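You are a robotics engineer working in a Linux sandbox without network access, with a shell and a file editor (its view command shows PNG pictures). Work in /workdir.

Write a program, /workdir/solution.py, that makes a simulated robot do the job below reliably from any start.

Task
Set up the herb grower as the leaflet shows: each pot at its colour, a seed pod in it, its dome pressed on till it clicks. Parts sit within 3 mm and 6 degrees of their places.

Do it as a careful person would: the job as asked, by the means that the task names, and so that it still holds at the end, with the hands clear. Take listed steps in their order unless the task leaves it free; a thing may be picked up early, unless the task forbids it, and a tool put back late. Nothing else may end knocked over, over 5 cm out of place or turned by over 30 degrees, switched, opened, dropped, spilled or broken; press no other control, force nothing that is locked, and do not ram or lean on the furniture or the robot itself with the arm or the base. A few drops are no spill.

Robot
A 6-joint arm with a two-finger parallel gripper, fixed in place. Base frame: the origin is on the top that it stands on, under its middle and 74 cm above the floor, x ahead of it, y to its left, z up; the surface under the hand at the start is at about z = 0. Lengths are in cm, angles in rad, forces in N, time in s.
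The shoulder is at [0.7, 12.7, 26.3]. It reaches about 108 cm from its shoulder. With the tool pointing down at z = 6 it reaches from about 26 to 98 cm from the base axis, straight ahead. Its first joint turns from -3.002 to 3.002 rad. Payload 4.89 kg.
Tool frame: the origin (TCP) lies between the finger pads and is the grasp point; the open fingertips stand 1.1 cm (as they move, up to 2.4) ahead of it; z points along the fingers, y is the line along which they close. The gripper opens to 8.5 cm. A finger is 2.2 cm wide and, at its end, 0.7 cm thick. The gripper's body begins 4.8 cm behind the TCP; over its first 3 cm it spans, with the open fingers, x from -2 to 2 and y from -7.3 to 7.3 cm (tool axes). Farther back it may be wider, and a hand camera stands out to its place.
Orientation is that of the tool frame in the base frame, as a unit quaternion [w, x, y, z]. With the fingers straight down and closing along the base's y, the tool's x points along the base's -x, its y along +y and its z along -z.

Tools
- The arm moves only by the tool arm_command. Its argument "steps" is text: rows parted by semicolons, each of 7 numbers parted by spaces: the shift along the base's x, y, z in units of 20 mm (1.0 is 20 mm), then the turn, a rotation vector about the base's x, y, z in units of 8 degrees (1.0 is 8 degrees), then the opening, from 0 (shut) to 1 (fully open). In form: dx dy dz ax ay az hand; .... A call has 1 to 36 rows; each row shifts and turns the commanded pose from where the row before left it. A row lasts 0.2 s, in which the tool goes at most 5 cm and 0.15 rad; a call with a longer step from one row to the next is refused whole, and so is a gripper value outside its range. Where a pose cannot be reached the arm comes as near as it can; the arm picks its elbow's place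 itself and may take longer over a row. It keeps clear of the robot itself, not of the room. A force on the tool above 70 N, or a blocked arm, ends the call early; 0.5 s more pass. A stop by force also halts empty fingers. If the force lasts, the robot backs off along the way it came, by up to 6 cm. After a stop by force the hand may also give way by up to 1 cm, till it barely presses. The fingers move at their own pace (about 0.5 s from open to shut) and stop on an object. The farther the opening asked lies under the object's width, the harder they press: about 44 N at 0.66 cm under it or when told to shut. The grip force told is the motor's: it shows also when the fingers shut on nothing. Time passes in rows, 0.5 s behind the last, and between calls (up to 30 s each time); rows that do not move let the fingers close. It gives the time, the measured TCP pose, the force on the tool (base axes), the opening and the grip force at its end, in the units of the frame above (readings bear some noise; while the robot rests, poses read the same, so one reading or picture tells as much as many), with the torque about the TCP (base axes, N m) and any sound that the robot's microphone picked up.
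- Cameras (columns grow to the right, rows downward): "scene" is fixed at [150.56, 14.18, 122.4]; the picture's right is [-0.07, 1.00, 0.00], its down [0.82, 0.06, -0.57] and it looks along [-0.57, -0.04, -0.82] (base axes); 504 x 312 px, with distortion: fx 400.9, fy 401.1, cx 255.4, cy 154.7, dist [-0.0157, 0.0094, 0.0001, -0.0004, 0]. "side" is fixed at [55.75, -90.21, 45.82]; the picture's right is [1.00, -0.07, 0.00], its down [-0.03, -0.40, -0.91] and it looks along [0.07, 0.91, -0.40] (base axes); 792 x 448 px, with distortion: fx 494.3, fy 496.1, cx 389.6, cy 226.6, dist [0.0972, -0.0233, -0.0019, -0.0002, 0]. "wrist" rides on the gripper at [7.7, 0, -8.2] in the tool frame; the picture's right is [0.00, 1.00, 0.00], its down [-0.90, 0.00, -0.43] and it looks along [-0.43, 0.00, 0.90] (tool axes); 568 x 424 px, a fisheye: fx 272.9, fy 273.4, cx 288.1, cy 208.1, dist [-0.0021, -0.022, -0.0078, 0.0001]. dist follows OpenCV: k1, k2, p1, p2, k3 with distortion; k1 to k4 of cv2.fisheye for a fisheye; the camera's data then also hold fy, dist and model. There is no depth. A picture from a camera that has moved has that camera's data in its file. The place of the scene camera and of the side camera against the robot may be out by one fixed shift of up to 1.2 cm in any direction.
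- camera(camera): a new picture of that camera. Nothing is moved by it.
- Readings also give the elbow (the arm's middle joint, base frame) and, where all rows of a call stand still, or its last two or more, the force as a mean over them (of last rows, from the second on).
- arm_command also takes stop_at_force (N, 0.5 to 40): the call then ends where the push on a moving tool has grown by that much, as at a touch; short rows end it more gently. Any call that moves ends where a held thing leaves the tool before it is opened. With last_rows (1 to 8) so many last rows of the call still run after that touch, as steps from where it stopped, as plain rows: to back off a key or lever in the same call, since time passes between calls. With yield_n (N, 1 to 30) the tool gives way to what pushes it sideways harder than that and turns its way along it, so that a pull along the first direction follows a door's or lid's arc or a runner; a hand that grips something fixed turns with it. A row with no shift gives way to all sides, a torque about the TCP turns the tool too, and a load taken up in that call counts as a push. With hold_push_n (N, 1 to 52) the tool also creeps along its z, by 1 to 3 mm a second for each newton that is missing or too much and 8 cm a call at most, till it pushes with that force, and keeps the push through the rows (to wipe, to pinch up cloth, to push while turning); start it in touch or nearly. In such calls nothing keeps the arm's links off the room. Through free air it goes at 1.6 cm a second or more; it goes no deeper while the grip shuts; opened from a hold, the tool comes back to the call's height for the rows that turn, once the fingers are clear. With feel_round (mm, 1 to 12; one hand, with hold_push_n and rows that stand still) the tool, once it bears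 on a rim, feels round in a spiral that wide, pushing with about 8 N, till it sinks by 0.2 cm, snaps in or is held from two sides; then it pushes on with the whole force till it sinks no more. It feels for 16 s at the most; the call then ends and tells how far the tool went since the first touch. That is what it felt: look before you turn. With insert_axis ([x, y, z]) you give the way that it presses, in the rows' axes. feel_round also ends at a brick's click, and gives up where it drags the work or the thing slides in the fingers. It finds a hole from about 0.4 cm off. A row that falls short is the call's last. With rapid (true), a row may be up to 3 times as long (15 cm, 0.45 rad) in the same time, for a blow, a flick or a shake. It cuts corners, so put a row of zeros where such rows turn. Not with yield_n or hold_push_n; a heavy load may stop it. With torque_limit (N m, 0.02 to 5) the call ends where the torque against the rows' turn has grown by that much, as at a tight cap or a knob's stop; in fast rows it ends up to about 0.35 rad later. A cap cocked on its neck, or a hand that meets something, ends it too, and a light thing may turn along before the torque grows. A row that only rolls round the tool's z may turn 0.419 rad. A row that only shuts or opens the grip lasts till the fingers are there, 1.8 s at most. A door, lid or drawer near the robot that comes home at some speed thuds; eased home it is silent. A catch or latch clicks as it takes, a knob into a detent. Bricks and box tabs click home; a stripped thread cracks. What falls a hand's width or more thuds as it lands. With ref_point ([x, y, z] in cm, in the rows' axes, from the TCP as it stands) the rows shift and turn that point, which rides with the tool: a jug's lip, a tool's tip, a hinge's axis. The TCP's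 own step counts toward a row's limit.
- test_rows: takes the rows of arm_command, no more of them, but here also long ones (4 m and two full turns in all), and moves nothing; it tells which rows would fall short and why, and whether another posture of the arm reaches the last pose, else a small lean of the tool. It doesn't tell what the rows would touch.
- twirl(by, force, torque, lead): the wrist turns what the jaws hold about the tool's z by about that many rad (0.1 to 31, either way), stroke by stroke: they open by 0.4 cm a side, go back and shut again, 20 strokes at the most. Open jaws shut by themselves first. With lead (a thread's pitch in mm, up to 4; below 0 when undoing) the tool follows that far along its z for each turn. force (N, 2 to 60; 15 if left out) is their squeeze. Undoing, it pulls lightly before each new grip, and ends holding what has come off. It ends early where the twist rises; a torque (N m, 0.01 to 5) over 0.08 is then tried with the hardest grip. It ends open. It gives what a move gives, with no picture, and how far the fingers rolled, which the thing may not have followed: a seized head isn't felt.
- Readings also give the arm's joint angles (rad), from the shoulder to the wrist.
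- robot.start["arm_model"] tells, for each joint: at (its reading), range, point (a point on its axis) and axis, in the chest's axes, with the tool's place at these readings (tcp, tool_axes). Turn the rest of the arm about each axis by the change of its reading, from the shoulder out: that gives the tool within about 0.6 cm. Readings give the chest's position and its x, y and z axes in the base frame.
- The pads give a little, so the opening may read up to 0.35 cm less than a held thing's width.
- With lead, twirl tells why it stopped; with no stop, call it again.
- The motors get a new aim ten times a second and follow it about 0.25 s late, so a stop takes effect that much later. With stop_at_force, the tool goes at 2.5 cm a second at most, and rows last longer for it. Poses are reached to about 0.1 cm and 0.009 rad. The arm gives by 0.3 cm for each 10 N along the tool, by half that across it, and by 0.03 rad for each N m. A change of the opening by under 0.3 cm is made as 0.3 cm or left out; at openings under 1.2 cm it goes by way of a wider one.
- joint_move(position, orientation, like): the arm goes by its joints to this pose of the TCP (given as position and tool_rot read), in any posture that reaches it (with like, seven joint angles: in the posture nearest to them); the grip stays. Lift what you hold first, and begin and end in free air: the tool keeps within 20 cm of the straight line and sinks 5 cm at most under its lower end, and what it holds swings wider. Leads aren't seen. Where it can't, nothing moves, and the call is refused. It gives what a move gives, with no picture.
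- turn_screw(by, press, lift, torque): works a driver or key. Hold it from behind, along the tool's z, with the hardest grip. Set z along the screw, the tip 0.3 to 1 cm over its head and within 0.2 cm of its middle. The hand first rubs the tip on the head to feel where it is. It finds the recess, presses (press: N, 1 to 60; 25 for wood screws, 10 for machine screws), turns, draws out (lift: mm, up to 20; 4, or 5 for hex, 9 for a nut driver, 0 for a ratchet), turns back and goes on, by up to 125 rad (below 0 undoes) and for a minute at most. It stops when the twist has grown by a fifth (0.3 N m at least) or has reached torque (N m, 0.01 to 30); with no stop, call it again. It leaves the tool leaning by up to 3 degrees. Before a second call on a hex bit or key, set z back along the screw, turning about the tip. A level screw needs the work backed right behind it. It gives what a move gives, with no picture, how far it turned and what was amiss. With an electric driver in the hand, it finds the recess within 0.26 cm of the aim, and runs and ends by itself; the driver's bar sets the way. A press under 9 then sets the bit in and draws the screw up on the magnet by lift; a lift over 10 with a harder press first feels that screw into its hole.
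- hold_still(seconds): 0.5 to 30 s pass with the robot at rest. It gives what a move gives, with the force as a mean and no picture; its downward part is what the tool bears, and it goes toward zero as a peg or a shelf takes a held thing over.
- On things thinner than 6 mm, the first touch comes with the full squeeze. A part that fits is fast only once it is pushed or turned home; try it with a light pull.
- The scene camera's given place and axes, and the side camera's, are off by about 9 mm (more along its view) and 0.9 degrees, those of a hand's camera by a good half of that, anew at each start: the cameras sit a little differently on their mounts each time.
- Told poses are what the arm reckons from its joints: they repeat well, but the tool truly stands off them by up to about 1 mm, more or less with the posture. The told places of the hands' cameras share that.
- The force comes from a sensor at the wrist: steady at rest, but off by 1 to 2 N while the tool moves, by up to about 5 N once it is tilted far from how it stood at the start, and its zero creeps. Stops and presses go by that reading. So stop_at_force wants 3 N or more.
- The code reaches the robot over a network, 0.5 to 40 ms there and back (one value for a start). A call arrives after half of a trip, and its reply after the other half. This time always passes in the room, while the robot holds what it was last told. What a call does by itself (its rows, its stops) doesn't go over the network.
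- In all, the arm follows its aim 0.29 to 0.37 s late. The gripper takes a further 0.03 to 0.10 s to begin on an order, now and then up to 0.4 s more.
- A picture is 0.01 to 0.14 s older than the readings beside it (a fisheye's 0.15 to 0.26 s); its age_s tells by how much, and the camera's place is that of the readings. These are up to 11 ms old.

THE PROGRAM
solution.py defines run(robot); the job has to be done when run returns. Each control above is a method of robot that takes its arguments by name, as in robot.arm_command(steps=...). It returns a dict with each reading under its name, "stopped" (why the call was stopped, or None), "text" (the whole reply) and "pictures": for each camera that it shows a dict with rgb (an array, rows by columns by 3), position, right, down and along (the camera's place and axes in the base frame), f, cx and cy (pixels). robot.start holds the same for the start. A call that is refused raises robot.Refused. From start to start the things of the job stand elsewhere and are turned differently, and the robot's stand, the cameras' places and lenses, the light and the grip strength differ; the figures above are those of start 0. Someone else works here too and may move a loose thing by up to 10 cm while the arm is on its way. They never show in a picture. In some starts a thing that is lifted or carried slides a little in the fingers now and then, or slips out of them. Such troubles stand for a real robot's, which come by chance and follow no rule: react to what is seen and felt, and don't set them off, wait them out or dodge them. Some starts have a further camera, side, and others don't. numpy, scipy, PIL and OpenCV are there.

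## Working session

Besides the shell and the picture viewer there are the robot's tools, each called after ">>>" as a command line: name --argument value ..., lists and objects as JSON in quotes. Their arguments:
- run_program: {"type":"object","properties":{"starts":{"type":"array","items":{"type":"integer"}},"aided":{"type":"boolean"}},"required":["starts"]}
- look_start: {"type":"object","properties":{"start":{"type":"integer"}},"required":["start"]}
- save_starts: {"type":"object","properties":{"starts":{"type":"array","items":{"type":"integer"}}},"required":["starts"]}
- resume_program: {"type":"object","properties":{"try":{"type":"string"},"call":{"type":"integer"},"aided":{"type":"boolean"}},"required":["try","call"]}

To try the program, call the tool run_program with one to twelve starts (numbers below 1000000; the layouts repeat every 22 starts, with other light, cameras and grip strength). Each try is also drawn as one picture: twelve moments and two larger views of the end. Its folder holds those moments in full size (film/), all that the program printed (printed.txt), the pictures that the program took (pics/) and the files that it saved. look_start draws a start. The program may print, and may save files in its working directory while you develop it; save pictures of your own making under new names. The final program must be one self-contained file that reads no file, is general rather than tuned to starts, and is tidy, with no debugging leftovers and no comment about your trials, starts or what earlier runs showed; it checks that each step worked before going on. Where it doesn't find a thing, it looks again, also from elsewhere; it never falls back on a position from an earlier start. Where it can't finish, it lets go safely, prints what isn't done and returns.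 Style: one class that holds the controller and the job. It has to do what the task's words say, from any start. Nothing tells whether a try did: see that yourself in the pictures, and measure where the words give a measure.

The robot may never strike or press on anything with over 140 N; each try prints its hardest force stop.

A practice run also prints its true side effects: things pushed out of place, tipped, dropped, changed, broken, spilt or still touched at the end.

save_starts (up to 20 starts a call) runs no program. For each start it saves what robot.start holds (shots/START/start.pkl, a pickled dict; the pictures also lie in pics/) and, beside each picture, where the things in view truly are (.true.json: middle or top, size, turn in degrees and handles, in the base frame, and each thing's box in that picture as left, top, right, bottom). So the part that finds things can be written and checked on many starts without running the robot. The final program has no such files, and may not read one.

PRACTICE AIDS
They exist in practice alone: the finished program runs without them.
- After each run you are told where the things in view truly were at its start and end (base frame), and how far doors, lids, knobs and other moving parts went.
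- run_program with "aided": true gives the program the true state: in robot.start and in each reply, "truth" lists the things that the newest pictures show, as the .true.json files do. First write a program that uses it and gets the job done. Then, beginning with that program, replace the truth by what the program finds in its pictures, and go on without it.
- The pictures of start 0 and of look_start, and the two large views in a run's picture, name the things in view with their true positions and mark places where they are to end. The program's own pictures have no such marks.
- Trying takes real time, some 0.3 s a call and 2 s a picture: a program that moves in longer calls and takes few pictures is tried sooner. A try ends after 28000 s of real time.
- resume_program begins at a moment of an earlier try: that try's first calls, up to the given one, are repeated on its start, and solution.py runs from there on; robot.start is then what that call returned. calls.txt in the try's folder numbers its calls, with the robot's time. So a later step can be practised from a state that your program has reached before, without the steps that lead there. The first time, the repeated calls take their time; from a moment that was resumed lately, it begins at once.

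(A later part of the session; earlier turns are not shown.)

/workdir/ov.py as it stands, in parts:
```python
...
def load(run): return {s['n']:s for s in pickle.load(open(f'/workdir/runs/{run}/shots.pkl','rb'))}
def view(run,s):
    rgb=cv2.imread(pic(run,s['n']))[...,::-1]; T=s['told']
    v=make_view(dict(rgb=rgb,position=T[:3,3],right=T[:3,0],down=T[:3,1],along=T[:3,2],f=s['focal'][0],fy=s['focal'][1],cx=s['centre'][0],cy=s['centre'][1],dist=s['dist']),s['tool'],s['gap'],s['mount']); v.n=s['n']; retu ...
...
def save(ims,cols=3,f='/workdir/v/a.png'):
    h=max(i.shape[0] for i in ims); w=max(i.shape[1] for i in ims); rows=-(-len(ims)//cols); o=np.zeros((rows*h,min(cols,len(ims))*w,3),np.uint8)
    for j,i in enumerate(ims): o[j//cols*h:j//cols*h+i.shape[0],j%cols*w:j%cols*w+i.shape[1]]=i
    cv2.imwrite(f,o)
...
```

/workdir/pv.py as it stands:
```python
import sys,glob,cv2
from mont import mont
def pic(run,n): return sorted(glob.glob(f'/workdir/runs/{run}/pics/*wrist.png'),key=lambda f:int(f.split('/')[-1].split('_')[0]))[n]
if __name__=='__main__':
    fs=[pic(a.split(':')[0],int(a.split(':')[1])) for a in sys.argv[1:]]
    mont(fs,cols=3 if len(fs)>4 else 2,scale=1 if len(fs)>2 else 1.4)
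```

```bash
cd /workdir && cat dev.py harness.py dg.sh lg.sh; tail -5 solution.py
```

```text
# ================================================================ development logging (not part of the final program)
import functools, pickle, time, traceback, os
_log = open('log.txt', 'w')
_state = dict(pic=0, call=0, t=0, truth=[])
def _f(x):
    if isinstance(x, np.ndarray):
        if x.shape == (4, 4):
            return '<%.2f %.2f %.2f tilt%.1f yaw%.1f>' % (*x[:3, 3], np.degrees(angle_between(x[:3, 2], Z)), np.degrees(bearing(x[:3, 0])))
        return '[' + ' '.join('%.2f' % v for v in x.ravel()[:8]) + ']'
    if isinstance(x, (float, np.floating)): return '%.2f' % x
    if isinstance(x, Record):
        d = vars(x)
        if 'kind' in d: return x.kind.name + _f(x.pose)
        if 'rgb' in d: return 'pic%s' % d.get('n')
        if 'score' in d: return 'fit%.2f%s' % (x.score, _f(x.pose))
        if 'hold' in d and 'tool' in d: return 'plan(%s c%.2f lean%.0f %s)' % (_f(x.part), x.cost, np.degrees(x.hold.lean), _f(x.tool))
        if 'name' in d: return x.name
        return 'R'
    if isinstance(x, (list, tuple)): return '(' + ','.join(_f(v) for v in x[:4]) + (',..%d' % len(x) if len(x) > 4 else '') + ')'
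    return str(x)
def _w(*a):
    _log.write('%6.1f c%d ' % (_state['t'], _state['call']) + ' '.join(_f(x) for x in a) + '\n'); _log.flush()
class _Proxy:
    def __init__(self, robot): self.r = robot; self.start = robot.start; self.Refused = robot.Refused
    def __getattr__(self, name):
        def call(**k):
            _state['call'] += 1
            if _state['call'] > _state.get('limit', 1300): raise KeyError('call limit')
            o = getattr(self.r, name)(**k)
            _state['t'] = o.get('time', _state['t'])
            if name == 'camera':
                _state['pic'] += 1; _state['truth'] = o.get('truth') or []
            elif name == 'test_rows': _w('    test', o['text'][:200].replace('\n', '|'))
            elif name != 'hold_still':
                known = ('time', 'position', 'tool_rot', 'ft_force', 'wrist_torque', 'finger_gap', 'gripper_force', 'joint angles', 'elbow', 'chest', 'truth', 'joints allow', 'mean force')
                extra = [l for l in o['text'].split('\n') if not l.startswith(known)]
                _w('    .', k.get('steps', '').count(';') + 1, {a: b for a, b in k.items() if a != 'steps'} or '', np.array(o['position']), 'F', np.array(o['ft_force']), 'gap', o['finger_gap'], o['gripper_force'], '|'.join(extra)[:300])
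            return o
        return call
def _truth(part):
    key = {'base': 'herb', 'deck': 'bamboo', 'gauge': 'water', 'lamp': 'grow l', 'post': 'lamp post', 'pod': 'peat', 'dome': 'seedling'}.get(part.kind.name, part.kind.name.split()[0] + ' ')
    c = centre_of(part.kind.shape, part.pose)
    ts = [t for t in _state['truth'] if t['name'].startswith(key)]
    if not ts: return ''
    t = min(ts, key=lambda t: np.linalg.norm(c - t['centre']))
    return 'TRUE%s y%s t%s err%s' % (t['centre'], t['yaw'], t['tilt'], _f(c - t['centre']))
def _wrap(name, before=False):
    inner = getattr(Gardener, name, None)
    if inner is None: return
    def outer(self, *a, **k):
        if before: _w('>>', name, *a)
        r = inner(self, *a, **k)
        extra = _truth(a[0]) if name in ('track', 'seated') else _truth(self.held) + ' in_hand' + _f(self.held.in_hand) if name == 'track_held' and self.held else ''
        _w('  ', name, *(() if before else a[:2]), '->', r, extra)
        return r
    setattr(Gardener, name, outer)
for _n in ('take', 'install', 'search', 'press', 'insert', 'lay_down', 'find_base', 'lose', 'let_go'): _wrap(_n, True)
for _n in ('add', 'spot', 'track', 'track_held', 'seated', 'read_labels', 'travel'): _wrap(_n)
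_picture = Gardener.picture
_shots = []
def _pic(self):
    v = _picture(self); v.n = _state['pic']
    _shots.append(dict(n=v.n, told=v.told, tool=v.tool, gap=v.gap, focal=v.focal, centre=v.centre, dist=v.dist, mount=self.mount, truth=_state['truth'], call=_state['call'],
                       things=[(t.kind.name, t.pose) for t in self.things], held=self.held and (self.held.kind.name, self.held.in_hand)))
    pickle.dump(_shots, open('shots.pkl', 'wb'))
    return v
Gardener.picture = _pic
Gardener.note = lambda self, *a: _w('  note', *a)
_install = Gardener.install
_saved = []
_RESUME = None
def _inst(self, name, support, place):
    k = len(_saved)
    if _RESUME and k < _RESUME['k']:
        _saved.append(None); return self.built[k + 1]
    _saved.append(dict(k=k, name=name, call=_state['call'], mount=self.mount, table=self.table, outline=self.outline, opening=self.opening,
                       things=[(t.kind.name, t.pose, t.shape is not t.kind.shape) for t in self.things],
                       built=[[t is b for t in self.things].index(True) for b in self.built]))
    pickle.dump(_saved, open('steps.pkl', 'wb'))
    return _install(self, name, support, place)
Gardener.install = _inst
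_run = run
def run(robot):
    try: _run(_Proxy(robot))
    except Exception: _w(traceback.format_exc()); print(traceback.format_exc()[-400:])

# ================================================================ practice harness (not part of the final program)
_MESS, _DROP, _SEAT, _SHIFT = {}, {}, 0, 0
_rng = np.random.default_rng(1)
def _mess(self, name, support, place, rests):
    """Lay a part of this kind down in these rests, one after the other."""
    item = self.kinds[name]
    step = Record(name=name, support=support, place=pose(place), rim=np.array(place) + item.depth * Z)
    parts = without(self.known(name), self.built)
    for r in rests:
        for attempt in range(3):
            part = parts[0] if any(parts[0] is t for t in self.things) else self.things[-1]
            spots = [centre_of(item.shape, t.pose) * (1, 1, 0) for t in self.stopovers(part, step)][:3]
            frames = [pose(rotation=turn(Z * k * np.pi / 4)) @ (item.rests[r] if r < 9 else resting(item.shape, r, 0)).pose for k in range(8)]
            T = [target(shifted(f, s - centre_of(item.shape, f) * (1, 1, 0)), _rng.random()) for f in frames for s in spots]
            plan = self.plan(part, part.pose, item.grips + item.moving_grips, T)
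            _w('MESS', name, r, plan)
            if plan and self.take(plan):
                self.lay_down(T); break
    keep = self.things[-1]
    return [p for p in without(self.known(name), self.built) if p is not keep]
_install2 = Gardener.install
def _inst2(self, name, support, place):
    if _RESUME and len(_saved) < _RESUME['k']: return _install2(self, name, support, place)
    key = name.split()[-1]
    if support is None: _saved.append(None); _w('SKIPPED', name); return None
    if _MESS.get(key):
        others = _mess(self, name, support, place, _MESS[key].pop(0))
        known = self.known
        self.known = lambda n: known(n) if _state.get('adding') else without(known(n), others)
    _state['drops'] = int(_rng.random() < _DROP.get(key, 0)); _state['seat'] = _rng.random() < _SEAT and key != 'lamp'
    _state['shift'] = _rng.random() < _SHIFT; _state['skip'] = int(key == 'post' and _rng.random() < 0.5)
    try: return _install2(self, name, support, place)
    except RuntimeError as e:
        _w('FAILED', name, str(e)); print('FAILED', name, e)
        if self.held: self.let_go()
        if key == 'deck': raise
    finally: self.__dict__.pop('known', None)
Gardener.install = _inst2
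_add2 = Gardener.add
def _add(self, *a, **k):
    _state['adding'] = True
    try: return _add2(self, *a, **k)
    finally: _state['adding'] = False
Gardener.add = _add
_travel2 = Gardener.travel
def _trav(self, goal):
    way = self.held and _state.get('drops', 0) > 0 and self.route(goal)
    if not way or len(way) < 3: return _travel2(self, goal)
    if _state['skip']:
        _state['skip'] = 0; return _travel2(self, goal)
    _state['drops'] -= 1
    rows = self.rows(way, 2.5); k = int(_rng.integers(1, min(len(rows), 33)))
    wide = '%.4f' % min(1, (self.gap + 0.7) / FULL_GAP)
    rows = rows[:k] + [r.rsplit(' ', 1)[0] + ' ' + wide for r in rows[k:k + 3]]
    self.read(self.robot.arm_command(steps=';'.join(rows)))
    _w('DROP', self.held.kind.name, k, 'of', len(self.rows(way, 2.5)), 'bottom', lowest(self.held.shape, self.tool @ self.held.in_hand))
    self.follow([self.tool] * 2)
    return False
Gardener.travel = _trav
_init2 = Gardener.__init__
def _init(self, robot):
    global _rng
    _rng = np.random.default_rng(int(np.asarray(robot.start['pictures']['wrist']['rgb'], np.int64).sum()))
    _init2(self, robot)
Gardener.__init__ = _init
_hover2 = Gardener.hover
def _hov(self, goal):
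    _hover2(self, goal)
    if self.held and _state.get('seat'):
        _state['seat'] = False; keep = self.opening
        _w('DROP over seat', self.held.kind.name); self.set_fingers(self.gap + 0.7); self.set_fingers(keep)
Gardener.hover = _hov
_insert2 = Gardener.insert
def _ins(self, step):
    if _state.get('shift') and not _state['drops']:
        _state['shift'] = False; off = _rng.uniform(0.7, 7) * heading(_rng.uniform(0, 7)); spin = _rng.uniform(-0.25, 0.25)
        _w('SHIFT', off, spin); self.move_built(shifted(swung(self.base.pose, self.base.pose[:3, 3], spin * Z), off))
    return _insert2(self, step)
Gardener.insert = _ins
#!/bin/bash
# dg.sh run... : one-line digest per run
for r in "$@"; do echo "== $r $(tail -1 runs/$r/log.txt | cut -c1-14)"; awk '
/>> install/{n=$5; printf " | %s:", substr(n,1,4)}
/note height/{printf " h%s", $5}
/>> lose/{printf " LOSE"} />> lay_down/{printf " LAY"} />> find_base/{printf " FB"} />> press/{printf " P"} />> search/{printf " S"}
/take -> False/{printf " take!"} /note base fit0.[012]/{printf " base!"} /seated .*-> False/{printf " seat!"} /travel.*-> False/{printf " trav!"}
/heard/{match($0,/heard: [a-z, ]*/); printf " (%s)", substr($0,RSTART+7,RLENGTH-7)}
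/stopped/&&!/changed by as much/{printf " STOP@%s",$2}
/Error/{printf " %s",$0}
END{print ""}' runs/$r/log.txt; done
#!/bin/bash
# lg.sh run from-regex count [nth] [width]: compact log
sed -E "s/\|?joints allow a turn[^]]*\]\|?//; s/mean force: [^]]*\]//; s/the force on the tool changed by as much as was asked.*/FORCE/; s/'stop_at_force'/saf/; s/^ *[0-9.]+ //; s/stops so far[^|]*\|?//; s/  +/ /g" runs/$1/log.txt | grep -v "travel.*True\|track_base.*True\|install ->\|take -> True\|insert -> True\|let_go\|>> insert" | awk -v p="$2" -v s="${4:-1}" '$0~p{k++} k>=s' | head -${3:-40} | cut -c1-${5:-170}
        _state['shift'] = False; off = _rng.uniform(0.7, 7) * heading(_rng.uniform(0, 7)); spin = _rng.uniform(-0.25, 0.25)
        _w('SHIFT', off, spin); self.move_built(shifted(swung(self.base.pose, self.base.pose[:3, 3], spin * Z), off))
    return _insert2(self, step)
Gardener.insert = _ins
_DROP = dict(deck=.4, gauge=.8, pot=.55, pod=.25, dome=.4, post=.5, lamp=.3); _SEAT = .1; _SHIFT = .08; SWINGS = (0, -11); _state['limit'] = 1500
```

```bash
cd /workdir && ./lg.sh 022_start365 '>> install' 70 1 200; cat ov.py st.py crop.py
```

```text
c40 >> install deck base<48.71 0.92 -0.00 tilt0.0 yaw45.0> (0,-1.50,6.20)
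c40 >> take plan(deck<80.66 16.15 1.65 tilt0.0 yaw118.7> c-2.56 lean0 <80.68 14.45 3.74 tilt180.0 yaw-151.3>)
c41 . 19 [80.69 14.52 10.69] F [-0.70 -0.70 -0.30] gap 5.32 0.00 
c43 track deck<80.68 16.19 1.63 tilt0.1 yaw118.7> (pic14) -> True TRUE[80.7, 16.1, 2.0] y119.0 t0 err[-0.02 0.08 0.03]
c44 . 8 {saf: 5} [80.72 14.42 6.71] F [-0.50 -0.70 -0.30] gap 5.32 0.10 
c46 track deck<80.68 16.20 1.64 tilt0.0 yaw118.7> (pic14,pic15) -> True TRUE[80.7, 16.1, 2.0] y119.0 t0 err[-0.02 0.09 0.04]
c47 . 11 {saf: 5} [80.69 14.50 3.67] F [0.50 -0.40 -0.20] gap 5.32 0.00 
c48 . 2 [80.69 14.50 3.65] F [0.20 -0.60 -0.40] gap 2.55 25.40 
c49 . 4 [80.66 14.55 6.72] F [-0.70 -0.10 -1.20] gap 2.55 25.30 
c50 . 22 [50.07 -0.58 13.03] F [-0.80 -0.70 -1.30] gap 3.29 0.10 
c50 DROP deck 19 of 36 bottom 10.97
c51 . 2 [50.08 -0.57 13.04] F [-0.50 -0.70 -1.30] gap 1.89 0.10 
c51 insert -> False 
c52 . 2 [50.08 -0.57 13.04] F [-0.60 -0.60 -1.20] gap 3.46 0.00 
c53 . 4 [50.05 -0.56 19.09] F [0.00 0.10 -1.10] gap 3.46 0.00 
c55 note seated fit0.09<50.12 -0.35 6.20 tilt2.6 yaw45.0> <49.77 -0.14 6.20 tilt0.0 yaw45.0> 0.05
c56 . 17 [47.22 -5.60 21.12] F [-0.60 0.10 -0.80] gap 3.46 0.10 
c59 . 20 [48.04 5.67 21.14] F [-0.50 -0.90 -0.10] gap 3.46 0.00 
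c61 note seated fit0.13<50.37 -0.70 6.22 tilt1.3 yaw45.2> <49.77 -0.14 6.20 tilt0.0 yaw45.0> 0.07
c61 >> lose deck<50.37 -0.70 6.22 tilt1.3 yaw45.2>
c61 >> search deck [50.37 -0.71 6.62]
c62 . 12 [45.29 -0.24 27.08] F [-1.30 0.50 -0.70] gap 3.46 0.10 
c65 . 11 [48.11 -5.12 27.03] F [-0.50 0.00 0.00] gap 3.46 0.00 
c68 . 20 [48.97 4.14 27.14] F [-0.50 -0.30 -1.50] gap 3.46 0.00 
c71 . 11 [55.19 -0.74 30.45] F [-1.20 -0.90 -0.80] gap 3.46 0.10 
c74 . 11 [59.50 -8.09 30.52] F [-1.00 -0.20 -1.00] gap 3.46 0.10 
c77 . 20 [60.54 5.93 30.45] F [-0.90 -1.20 -0.70] gap 3.46 0.10 
c79 note rough deck<62.73 -1.30 7.05 tilt0.2 yaw59.5> 0.79
c79 note close deck<62.75 -1.33 6.99 tilt0.3 yaw59.5> 0.82 (0.82,0.44,0.03)
c79 spot deck (pic19,pic20,pic21) -> True 
c79 search -> None 
c79 lose -> None 
c79 seated deck<50.37 -0.70 6.22 tilt1.3 yaw45.2> deck -> False TRUE[62.7, -1.4, 7.4] y59.0 t0 err[-12.33 0.69 -0.78]
c79 >> take plan(deck<62.75 -1.33 6.99 tilt0.3 yaw59.5> c-2.04 lean0 <61.29 -2.22 9.07 tilt179.7 yaw-30.5>)
c80 . 31 [61.25 -2.16 16.06] F [-0.90 -0.50 -0.70] gap 5.28 0.10 
c82 track deck<62.70 -1.36 7.01 tilt0.1 yaw59.6> (pic25) -> True TRUE[62.7, -1.4, 7.4] y59.0 t0 err[0.00 0.03 0.01]
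c83 . 8 {saf: 5} [61.27 -2.28 12.15] F [-1.20 -0.90 -0.30] gap 5.28 0.10 
c85 track deck<62.69 -1.36 7.01 tilt0.1 yaw59.5> (pic25,pic26) -> True TRUE[62.7, -1.4, 7.4] y59.0 t0 err[-0.01 0.04 0.01]
c86 . 11 {saf: 5} [61.23 -2.26 9.08] F [-1.00 0.00 -1.20] gap 5.28 0.00 
c87 . 2 [61.23 -2.26 9.09] F [-1.00 0.50 -0.60] gap 2.55 25.30 
c88 . 4 [61.23 -2.27 12.03] F [-1.00 -0.70 -2.20] gap 2.55 24.40 
c89 . 10 [48.12 -0.69 14.10] F [-0.40 -0.50 -1.60] gap 2.55 25.20 
c91 note held fit0.86<49.72 -0.13 12.03 tilt0.4 yaw45.3> <49.76 -0.18 12.02 tilt0.4 yaw45.2>
c91 track_held pic27 (0,0.40,0.80,1.30,..7) -> None TRUE[49.8, -0.2, 12.4] y45.0 t0 err[-0.08 0.06 0.03] in_hand<0.75 -1.51 2.06 tilt180.0 yaw-90.1>
c91 note base fit0.27<48.82 1.11 -0.00 tilt0.0 yaw45.2>
c91 note seat fit0.27<48.67 0.95 -0.00 tilt0.0 yaw45.1>
c92 . 1 [48.13 -0.69 14.09] F [-0.40 -0.80 -1.60] gap 2.55 24.90 
c92 insert -> False 
c92 >> find_base
c93 . 36 [42.88 1.14 37.30] F [-1.00 -0.80 -2.10] gap 2.55 25.30 
c94 . 2 [42.52 1.29 37.97] F [-1.70 -0.70 -2.30] gap 2.55 24.90 
c97 . 19 [46.12 -4.79 37.92] F [-1.20 -0.10 -2.10] gap 2.55 24.50 
c100 . 36 [46.71 6.71 37.87] F [-1.50 0.00 -2.10] gap 2.55 24.50 
c101 . 1 [46.71 6.71 37.86] F [-1.60 -0.30 -2.20] gap 2.55 25.00 
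c103 find_base -> None 
c104 . 36 [49.58 1.28 22.26] F [-1.30 -1.00 -2.00] gap 2.55 25.00 
c105 . 19 [48.20 -0.65 14.04] F [-0.50 -0.40 -0.80] gap 2.55 24.70 
c107 note held fit0.87<49.79 -0.13 12.01 tilt0.2 yaw44.9> <49.80 -0.13 12.00 tilt0.3 yaw44.9>
c107 track_held pic31 (0,0.40,0.80,1.30,..7) -> None TRUE[49.9, -0.2, 12.4] y45.0 t0 err[-0.11 0.07 0.01] in_hand<0.74 -1.50 2.05 tilt179.9 yaw-90.0>
c107 note base fit0.25<48.65 0.96 -0.00 tilt0.0 yaw45.3>
c107 note seat fit0.22<48.69 0.94 -0.00 tilt0.0 yaw45.0>
c108 . 1 [48.20 -0.65 14.06] F [-0.20 -0.70 -0.80] gap 2.55 24.40 
c108 insert -> False 
c109 . 3 [48.16 -0.65 17.64] F [-1.10 -1.00 -2.50] gap 2.55 24.40 
c109 >> lay_down (R,R,R,R,..7)
c110 . 9 [61.33 -2.29 12.07] F [-1.70 -0.50 -1.50] gap 2.55 24.70 
c111 . 22 {saf: 4} [61.24 -2.29 9.07] F [-1.30 -0.30 -0.10] gap 2.55 24.80 stopped in row 20: FORCE
c112 . 2 [61.24 -2.29 9.06] F [-1.20 -0.50 -0.20] gap 3.46 0.00 
c113 . 4 [61.28 -2.30 15.09] F [-0.40 -0.20 -0.90] gap 3.46 0.10 
c113 >> lose deck<62.64 -1.36 7.03 tilt0.2 yaw59.7>
"""overlay helper on logged runs"""
from off import *
import numpy as np, cv2
from pv import pic
K=kit()
def load(run): return {s['n']:s for s in pickle.load(open(f'/workdir/runs/{run}/shots.pkl','rb'))}
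def view(run,s):
    rgb=cv2.imread(pic(run,s['n']))[...,::-1]; T=s['told']
    v=make_view(dict(rgb=rgb,position=T[:3,3],right=T[:3,0],down=T[:3,1],along=T[:3,2],f=s['focal'][0],fy=s['focal'][1],cx=s['centre'][0],cy=s['centre'][1],dist=s['dist']),s['tool'],s['gap'],s['mount']); v.n=s['n']; return v
def draw(v,items,box=None,k=3):
    im=cv2.resize(v.rgb[...,::-1],None,fx=k,fy=k,interpolation=cv2.INTER_CUBIC)
    for shape,P,c in items:
        e=visible_edges(v,shape,P)
        for p in pixels(v,apply(P,e[:,:3])): cv2.circle(im,(int((p[0]+.5)*k),int((p[1]+.5)*k)),1,c,-1)
    if box: im=im[box[1]*k:box[3]*k,box[0]*k:box[2]*k]
    return im
def save(ims,cols=3,f='/workdir/v/a.png'):
    h=max(i.shape[0] for i in ims); w=max(i.shape[1] for i in ims); rows=-(-len(ims)//cols); o=np.zeros((rows*h,min(cols,len(ims))*w,3),np.uint8)
    for j,i in enumerate(ims): o[j//cols*h:j//cols*h+i.shape[0],j%cols*w:j%cols*w+i.shape[1]]=i
    cv2.imwrite(f,o)
if __name__=='__main__':
    ims=[]
    for a in sys.argv[1:]:
        run,n=a.split(':'); S=load(run); s=S[int(n)]; v=view(run,s); nx=S.get(int(n)+1,s)
        items=[(K[m].shape,P,(0,255,0)) for m,P in nx['things'] if m in('deck','base')]
        h=nx['held'] or s['held']
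        if h: items.append((K[h[0]].shape,s['tool']@h[1],(0,0,255)))
        ims.append(draw(v,items,(200,120,380,360)))
    save(ims)
"""state(run,n): an offline Gardener as it stood at picture n of a logged run"""
from t10 import *
def state(run,n,S=None):
    S=S or load(run); s=S[n]; i=int(run.split('start')[1])%22
    g=Gardener(Record(start=pickle.load(open(f'/workdir/shots/{i}/start.pkl','rb'))))
    st=[x for x in pickle.load(open(f'runs/{run}/steps.pkl','rb')) if x and x['call']<=s['call']][-1]
    g.mount,g.table,g.outline,g.tool,g.gap=st['mount'],st['table'],st['outline'],s['tool'],s['gap']
    g.things=[thing(g.kinds[m],P) for m,P in s['things'] if m!='heap']; g.base=g.things[0]
    B=[st['things'][j] for j in st['built']]
    g.built=[t for t in g.things if any(m==t.kind.name and np.linalg.norm((P-t.pose)[:3,3])<1 for m,P,_ in B)]
    g.overview=[view(run,dict(S[k],mount=g.mount)) for k in sorted(S)[:13]]; g.things+=heaps(g.overview,g.table,g.things)
    return g
def step_for(g,name):
    kn=lambda n:[t for t in g.built if t.kind.name.endswith(n)]
    sup,place={'deck':lambda:(g.base,(0,-1.5,6.2)),'gauge':lambda:(kn('deck')[0],(*GAUGE_HOLE,.8-4.95)),'pot':lambda:(kn('deck')[0],(*DECK_HOLES[len(kn('pot'))],.8-3.58)),
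      'pod':lambda:(kn('pot')[len(kn('pod'))],(0,0,.38)),'dome':lambda:(kn('pot')[len(kn('dome'))],(0,0,3.9)),'post':lambda:(g.base,(*SOCKET,3.5)),'lamp':lambda:(kn('post')[0],(0,-3.1,17))}[name.split()[-1]]()
    item=g.kinds[name]; rim=np.array(place)+(LAMP_CAP+(item.depth,) if name=='lamp' else item.depth*Z)
    return Record(name=name,support=sup,place=pose(place),rim=rim)
"""crop.py RUN:n:name ... : zoom on the true place(s) of a kind in a picture (nearest to the picture's middle, or :k for the k-th)"""
from t10 import *
ims=[]
for a in sys.argv[1:]:
    run,n,name,*k=a.split(':'); s=load(run)[int(n)]; v=view(run,s)
    ts=[t for t in s['truth'] if t['name'].startswith(KEY.get(name,name))]
    ts.sort(key=lambda t:(-(t['tilt']>30 and name!='post'),np.linalg.norm(pixels(v,np.array([t['centre']],float))[0]-v.centre)))
    t=ts[int(k[0]) if k else 0]; c=np.array(t['centre'],float); p=pixels(v,c[None])[0]
    r=int(273*(K[name if name in K else name+' pot'].shape.reach*.7+2)/np.linalg.norm(c-v.eye[:3,3]))
    im=cv2.getRectSubPix(v.rgb[...,::-1].copy(),(2*r,2*r),tuple(map(float,p))); im=cv2.resize(im,(300,300),interpolation=cv2.INTER_CUBIC)
    cv2.putText(im,f"{n} t{t['tilt']} z{c[2]}",(3,14),0,.5,(0,0,255)); ims.append(im)
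save(ims,4)
```

```bash
cd /workdir && cat > t40.py <<'E'
from st import *
run='022_start365'; S=load(run)
ims=[]
for n in (27,28,29,30):
    v=view(run,S[n]); ims.append(cv2.resize(v.rgb[...,::-1],None,fx=1,fy=1))
    print(n,[ (t['centre'],t['yaw']) for t in S[n]['truth'] if t['name'].startswith('herb')])
save(ims,2)
E
python3 t40.py; cat t10.py | head -20; grep -n "herb" runs/022_start365/*.txt | head
```

```text
27 [([58.1, -2.7, 3.5], 45.0)]
28 [([58.1, -2.7, 3.5], 45.0)]
29 [([58.1, -2.7, 3.5], 45.0)]
30 [([58.1, -2.7, 3.5], 45.0)]
from ov import *
KEY={'base': 'herb', 'deck': 'bamboo', 'gauge': 'water', 'lamp': 'grow l', 'post': 'lamp post', 'pod': 'peat', 'dome': 'seedling'}
def truth(name,P,T):
    key=KEY.get(name,name.split()[0]+' '); c=centre_of(K[name].shape,P)
    ts=[t for t in T if t['name'].startswith(key)]
    if not ts: return None
    t=min(ts,key=lambda t:np.linalg.norm(c-t['centre']))
    return t if np.linalg.norm(c-t['centre'])<2.5 else None
def cases(runs):
    for run in runs:
        S=load(run); prev=None
        for n in sorted(S):
            s=S[n]
            if s['held']:
                if prev is None or prev[0]!=s['held'][0]: first=s['held'][1]; k=0
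                prev=s['held']; k+=1
                yield run,n,s,first,k
            else: prev=None
if __name__=='__main__':
  for run,n,s,first,k in cases(sys.argv[1:]):
```

View /workdir/v/a.png

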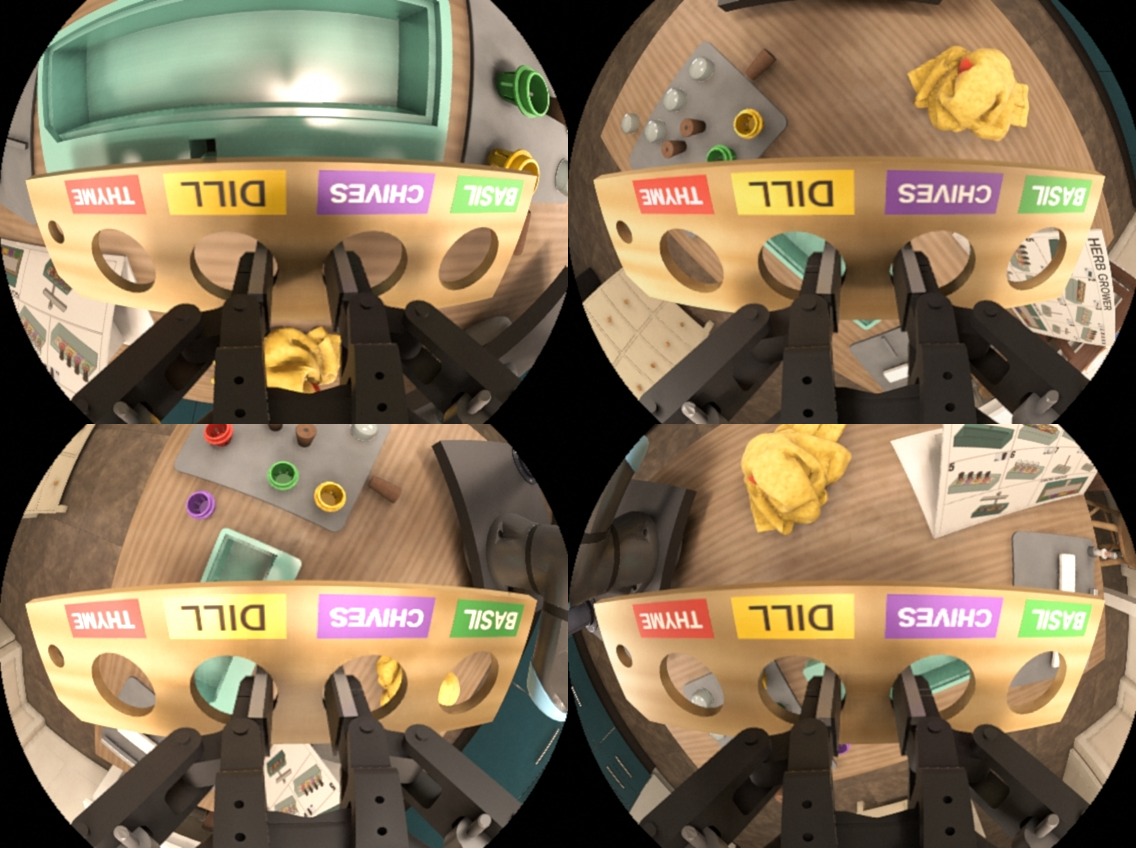

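```bash
cd /workdir && cat > t41.py <<'E'
import pickle,glob,numpy as np
for f in sorted(glob.glob('runs/0*/shots.pkl')):
    try: S=pickle.load(open(f,'rb'))
    except Exception: continue
    last=None
    for s in S:
        t=[t for t in s['truth'] if t['name'].startswith('herb')]
        if not t: continue
        t=t[0]
        if last and np.linalg.norm(np.array(t['centre'])-last[1])>0.55:
            print(f.split('/')[1],'pics',last[0],s['n'],last[1],t['centre'],last[2],t['yaw'],'held',s.get('held') and s['held'][0])
        last=(s['n'],np.array(t['centre']),t['yaw'])
E
python3 t41.py; ls runs | wc -l; ./dg.sh 022_start368 022_start364
```

```text
016_start221 pics 113 114 [44.7 -1.   3.5] [42.1, -2.6, 3.5] -41.0 -59.0 held lamp
022_start364 pics 229 230 [49.  -0.1  3.5] [48.2, -0.2, 3.5] 42.0 42.0 held dome
022_start365 pics 15 16 [48.7  0.9  3.5] [58.1, -2.7, 3.5] 45.0 45.0 held None
85
== 022_start368 1211.2 c653   
 | deck: h1.16 | gaug: LOSE S seat! h-0.02 | gree: | purp: h0.39 | yell: LOSE S seat! h0.46 | red: LOSE S h0.35 | pod: LOSE S h1.37 | pod: h1.32 | pod: STOP@c375 trav! LOSE S h2.14 | pod: h2.24 | dome: h1.87 P (snap) | dome: h0.17 P (snap) | dome: h0.12 P (snap) | dome: h0.12 P (snap) | post: LAY LOSE S take! take! take! take! take! take! take!
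== 022_start364 
 | deck: LOSE S STOP@c81 trav! LOSE S h1.23 | gaug: LOSE S seat! take! take! LAY LOSE S LAY LOSE S h-0.05 | gree: LOSE S base! FB h0.43 | purp: LOSE S h0.33 | yell: LOSE S LAY LOSE S h0.38 | red: LOSE S base! FB h0.35 | pod: LOSE S h1.48 | pod: | pod: LOSE S h1.35 | pod: h2.22 | dome: LOSE S h1.35 h1.32 h1.29 h1.30 h1.30 h1.29 h1.29 h0.17 P (snap) | dome: LOSE S h0.15 P (snap) | dome: LOSE S h0.15 P (snap) | dome: take! LAY LOSE S base! FB h-0.31 P (snap) | post: LAY LOSE S h4.11 h3.45 h3.50 h3.48 h3.46 h3.50 h3.48 h3.47 h3.48 h3.51 h3.55 h3.51 h3.47 h3.52 h3.54 h3.53 h3.51 FB h7.05 h-0.06 | lamp: LOSE S base! FB base! LAY LOSE S base! FB base! LAY LOSE S base! FB base! LAY LOSE S base! FB base! LAY LOSE S base! FB base! LAY LOSE S     if _state['call'] > _state.get('limit', 1300): raise KeyError('call limit') KeyError: 'call limit'     if _state['call'] > _state.get('limit', 1300): raise KeyError('call limit') KeyError: 'call limit'
```

```bash
cd /workdir && ./lg.sh 022_start368 '>> install post' 60 1 220 | grep -v "^c[0-9]* \. [0-9]* \[" ; echo; ./lg.sh 022_start364 '>> install lamp' 90 1 200 | grep -v "^c[0-9]* \. [0-9]* \["
```

```text
c565 >> install post base<48.91 3.24 0.00 tilt0.0 yaw-29.7> (0.00,4.60,3.50)
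c565 >> take plan(post<86.62 27.55 2.31 tilt90.0 yaw38.8> c-3.31 lean-90 <92.87 19.74 4.14 tilt177.6 yaw129.1>)
c568 track post<86.77 27.51 2.39 tilt90.2 yaw129.1> (pic128) -> True TRUE[93.1, 19.7, 2.4] y39.0 t90 err[-0.03 0.04 -0.05]
c569 . 9 {saf: 5} [93.12 19.71 7.18] F [-0.60 1.30 -0.20] gap 3.60 0.10 
c571 track post<86.80 27.51 2.39 tilt90.3 yaw129.9> (pic128,pic129) -> True TRUE[93.1, 19.7, 2.4] y39.0 t90 err[-0.00 0.03 -0.07]
c572 . 11 {saf: 5} [93.14 19.72 4.13] F [-0.60 1.90 0.60] gap 3.60 0.10 
c574 >> lay_down (R,R,R,R,..6)
c576 . 21 {saf: 4} [69.24 6.73 2.54] F [0.60 2.30 0.70] gap 1.58 32.80 stopped in row 20: FORCE
c578 >> lose post<62.14 13.81 0.73 tilt90.0 yaw-112.5>
c578 >> search post [69.22 6.75 0.74]
c596 note rough post<61.97 13.79 0.76 tilt90.2 yaw42.4> 0.72
c596 note close post<76.16 -0.30 0.82 tilt90.1 yaw-131.5> 0.71 (0.71,0.52,0.05)
c596 spot post (pic130,pic131,pic132) -> True 
c596 search -> None 
c596 lose -> None 
c596 lay_down -> None 
c596 >> take plan(post<61.98 13.81 0.78 tilt89.9 yaw-131.5> c0.42 lean-45 <70.41 5.51 2.63 tilt135.1 yaw133.1>)
c599 track post<62.11 13.84 0.79 tilt90.1 yaw-163.2> (pic136) -> True TRUE[69.2, 6.7, 0.8] y45.0 t90 err[0.02 0.11 -0.03]
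c600 . 8 {saf: 5} [72.08 4.06 4.76] F [-0.20 2.30 0.00] gap 3.60 0.10 
c602 track post<62.11 13.82 0.78 tilt90.3 yaw171.2> (pic136,pic137) -> True TRUE[69.2, 6.7, 0.8] y45.0 t90 err[0.02 0.09 -0.07]
c603 . 11 {saf: 5} [70.88 5.14 3.16] F [-0.40 1.50 -0.90] gap 3.60 0.10 stopped in row 10: FORCE
c604 take -> False 
c604 >> take plan(post<62.11 13.82 0.78 tilt90.3 yaw171.2> c2.39 lean-45 <70.54 5.50 2.56 tilt134.7 yaw135.1>)
c607 track post<62.08 13.84 0.79 tilt90.1 yaw-179.1> (pic138) -> True TRUE[69.2, 6.7, 0.8] y45.0 t90 err[-0.02 0.10 -0.03]
c608 . 8 {saf: 5} [71.98 3.98 4.75] F [0.60 1.60 -1.30] gap 3.60 0.10 
c610 track post<62.09 13.84 0.79 tilt90.2 yaw176.0> (pic138,pic139) -> True TRUE[69.2, 6.7, 0.8] y45.0 t90 err[-0.00 0.10 -0.05]
c611 . 11 {saf: 5} [70.92 5.15 3.16] F [-0.40 2.40 -0.10] gap 3.60 0.00 stopped in row 11: FORCE
c612 take -> False 
c612 >> take plan(post<62.09 13.84 0.79 tilt90.2 yaw176.0> c4.38 lean-45 <70.51 5.51 2.57 tilt134.8 yaw135.1>)
c615 track post<62.11 13.82 0.79 tilt90.1 yaw166.6> (pic140) -> True TRUE[69.2, 6.7, 0.8] y45.0 t90 err[0.01 0.08 -0.03]
c616 . 8 {saf: 5} [71.95 4.05 4.71] F [0.20 2.00 -0.50] gap 3.60 0.00 
c618 track post<62.17 13.77 0.78 tilt90.2 yaw169.6> (pic140,pic141) -> True TRUE[69.2, 6.7, 0.8] y45.0 t90 err[0.08 0.03 -0.06]
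c619 . 10 {saf: 5} [71.09 5.02 3.16] F [-0.80 2.30 0.30] gap 3.60 0.10 stopped in row 9: FORCE
c620 take -> False 
c620 >> take plan(post<62.17 13.77 0.78 tilt90.2 yaw169.6> c6.38 lean-45 <70.59 5.44 2.57 tilt134.8 yaw135.2>)
c623 track post<62.13 13.80 0.79 tilt90.1 yaw172.4> (pic142) -> True TRUE[69.2, 6.7, 0.8] y45.0 t90 err[0.03 0.06 -0.03]
c624 . 9 {saf: 5} [72.06 3.90 4.78] F [0.00 2.90 -0.20] gap 3.60 0.00 
c626 track post<62.16 13.78 0.78 tilt90.3 yaw159.5> (pic142,pic143) -> True TRUE[69.2, 6.7, 0.8] y45.0 t90 err[0.06 0.04 -0.07]
c627 . 11 {saf: 5} [70.94 5.05 3.17] F [-0.30 2.40 0.10] gap 3.60 0.10 stopped in row 11: FORCE
c628 take -> False 

c1207 >> install lamp post<45.18 3.29 3.50 tilt0.3 yaw42.2> (-0.00,-3.10,17.00)
c1207 >> take plan(lamp<87.97 19.20 1.77 tilt0.4 yaw-47.1> c-1.22 lean0 <90.26 21.33 5.03 tilt179.6 yaw42.9>)
c1210 track lamp<88.02 19.13 1.63 tilt0.2 yaw-46.9> (pic274) -> True TRUE[88.0, 19.3, 3.4] y-47.0 t0 err[0.07 -0.13 0.03]
c1211 . 9 {saf: 5} [90.35 21.20 7.85] F [0.20 -0.70 0.40] gap 4.81 0.10 
c1213 track lamp<88.03 19.11 1.64 tilt0.4 yaw-46.9> (pic274,pic275) -> True TRUE[88.0, 19.3, 3.4] y-47.0 t0 err[0.09 -0.15 0.04]
c1214 . 10 {saf: 5} [90.34 21.30 4.92] F [0.00 0.10 0.00] gap 4.81 0.00 
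c1217 DROP lamp 3 of 38 bottom 4.01
c1218 insert -> False 
c1220 >> lose lamp<85.17 14.53 4.05 tilt0.6 yaw-35.0>
c1220 >> search lamp [85.21 14.59 5.85]
c1238 note rough lamp<88.40 19.16 1.65 tilt0.2 yaw-46.9> 0.62
c1238 note close lamp<88.39 19.17 1.62 tilt0.2 yaw-46.9> 0.71 (0.74,0.28,0.01)
c1238 spot lamp (pic276,pic277,pic278) -> True 
c1238 search -> None 
c1238 lose -> None 
c1238 >> take plan(lamp<88.39 19.17 1.62 tilt0.2 yaw-46.9> c-1.18 lean0 <90.66 21.30 4.89 tilt179.8 yaw-136.9>)
c1241 track lamp<88.36 19.20 1.63 tilt0.1 yaw-46.9> (pic282) -> True TRUE[88.4, 19.2, 3.4] y-47.0 t0 err[0.00 0.04 0.03]
c1242 . 9 {saf: 5} [90.58 21.27 7.88] F [0.70 -0.90 -0.20] gap 4.76 0.00 
c1244 track lamp<88.36 19.20 1.64 tilt0.2 yaw-46.9> (pic282,pic283) -> True TRUE[88.4, 19.2, 3.4] y-47.0 t0 err[-0.00 0.04 0.04]
c1245 . 10 {saf: 5} [90.64 21.36 4.86] F [0.20 -1.60 -0.60] gap 4.76 0.10 
c1247 SHIFT [0.57 3.30 0.00] 0.15
c1250 note held fit0.66<47.67 4.11 28.60 tilt1.5 yaw51.1> <47.61 4.15 28.53 tilt0.5 yaw50.8>
c1250 track_held pic284 (0,0.40,0.80,1.30,..7) -> None TRUE[47.7, 4.2, 30.3] y51.0 t1 err[-0.10 -0.02 0.10] in_hand<3.21 -0.00 3.15 tilt179.0 yaw-90.2>
c1250 note base fit0.16<49.00 3.01 0.00 tilt0.0 yaw50.9>
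c1250 note seat fit0.00<45.25 6.08 3.50 tilt0.3 yaw51.0>
c1251 insert -> False 
c1251 >> find_base
c1262 find_base -> None 
c1266 note held fit0.71<47.62 4.31 28.37 tilt1.4 yaw50.9> <47.66 4.31 28.48 tilt0.4 yaw51.0>
c1266 track_held pic288 (0,0.40,0.80,1.30,..7) -> None TRUE[47.7, 4.3, 30.1] y51.0 t2 err[-0.09 0.02 0.07] in_hand<3.17 0.02 3.27 tilt179.2 yaw-90.1>
c1266 note base fit0.18<49.56 2.58 0.00 tilt0.0 yaw51.4>
c1266 note seat fit0.00<45.25 6.08 3.50 tilt0.3 yaw51.0>
c1267 insert -> False 
c1268 >> lay_down (R,R,R,R,..9)
c1271 . 22 {saf: 4} [72.61 -11.05 3.32] F [0.50 -0.70 -0.40] gap 2.81 37.40 stopped in row 20: FORCE
c1273 >> lose lamp<70.33 -8.75 0.12 tilt0.4 yaw-134.9>
c1273 >> search lamp [70.38 -8.79 1.92]
c1291 note rough lamp<70.28 -8.66 0.05 tilt0.7 yaw-134.8> 0.74
c1291 note close lamp<70.28 -8.65 0.01 tilt0.5 yaw-134.8> 0.70 (0.70,0.37,0.03)
c1291 spot lamp (pic289,pic290,pic291) -> True 
c1291 search -> None 
c1291 lose -> None 
c1291 lay_down -> None 
c1291 >> take plan(lamp<70.28 -8.65 0.01 tilt0.5 yaw-134.8> c-0.79 lean0 <72.50 -10.86 3.27 tilt179.5 yaw135.2>)
c1294 track lamp<70.35 -8.67 0.00 tilt0.0 yaw-134.8> (pic295) -> True TRUE[70.3, -8.7, 1.8] y-135.0 t0 err[0.08 -0.01 0.00]
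c1295 . 8 {saf: 5} [72.52 -10.84 6.25] F [0.60 -0.80 -1.10] gap 4.76 0.00 
c1297 track lamp<70.36 -8.68 0.02 tilt0.2 yaw-134.8> (pic295,pic296) -> True TRUE[70.3, -8.7, 1.8] y-135.0 t0 err[0.09 -0.01 0.02]
c1298 . 10 {saf: 5} [72.55 -10.88 3.30] F [0.60 -0.40 -1.00] gap 4.76 0.00 
```

```bash
cd /workdir && cat > t40.py <<'E'
from st import *
run='022_start368'; S=load(run)
ims=[]
for n in (131,136,137,139):
    v=view(run,S[n]); ims.append(cv2.resize(v.rgb[...,::-1],None,fx=1,fy=1))
print([(t['name'],t['centre'],t['yaw']) for t in S[131]['truth'] if np.linalg.norm(np.array(t['centre'])[:2]-(70,6))<25])
print(S[137]['tool'].round(2))
save(ims,2)
E
python3 t40.py
```

```text
[('herb grower base', [48.9, 3.2, 3.5], -30.0), ('bamboo deck', [48.1, 1.9, 6.6], -30.0), ('water gauge', [58.3, -4.9, 6.6], -175.0), ('yellow net pot', [49.7, 1.9, 6.0], 15.0), ('peat seed pod', [49.6, 1.9, 6.5], 17.0), ('red net pot', [55.0, -1.1, 6.0], 150.0), ('peat seed pod', [54.9, -1.0, 6.5], 105.0), ('lamp post', [69.2, 6.7, 0.8], 45.0), ('grow lamp', [83.6, 18.5, 3.4], -51.0), ('seedling dome', [49.7, 1.9, 9.0], -44.0), ('seedling dome', [55.0, -1.1, 9.0], -148.0)]
[[-0.5   0.7  -0.5  72.08]
 [ 0.5   0.71  0.5   4.04]
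 [ 0.71 -0.   -0.7   4.76]
 [ 0.    0.    0.    1.  ]]
```

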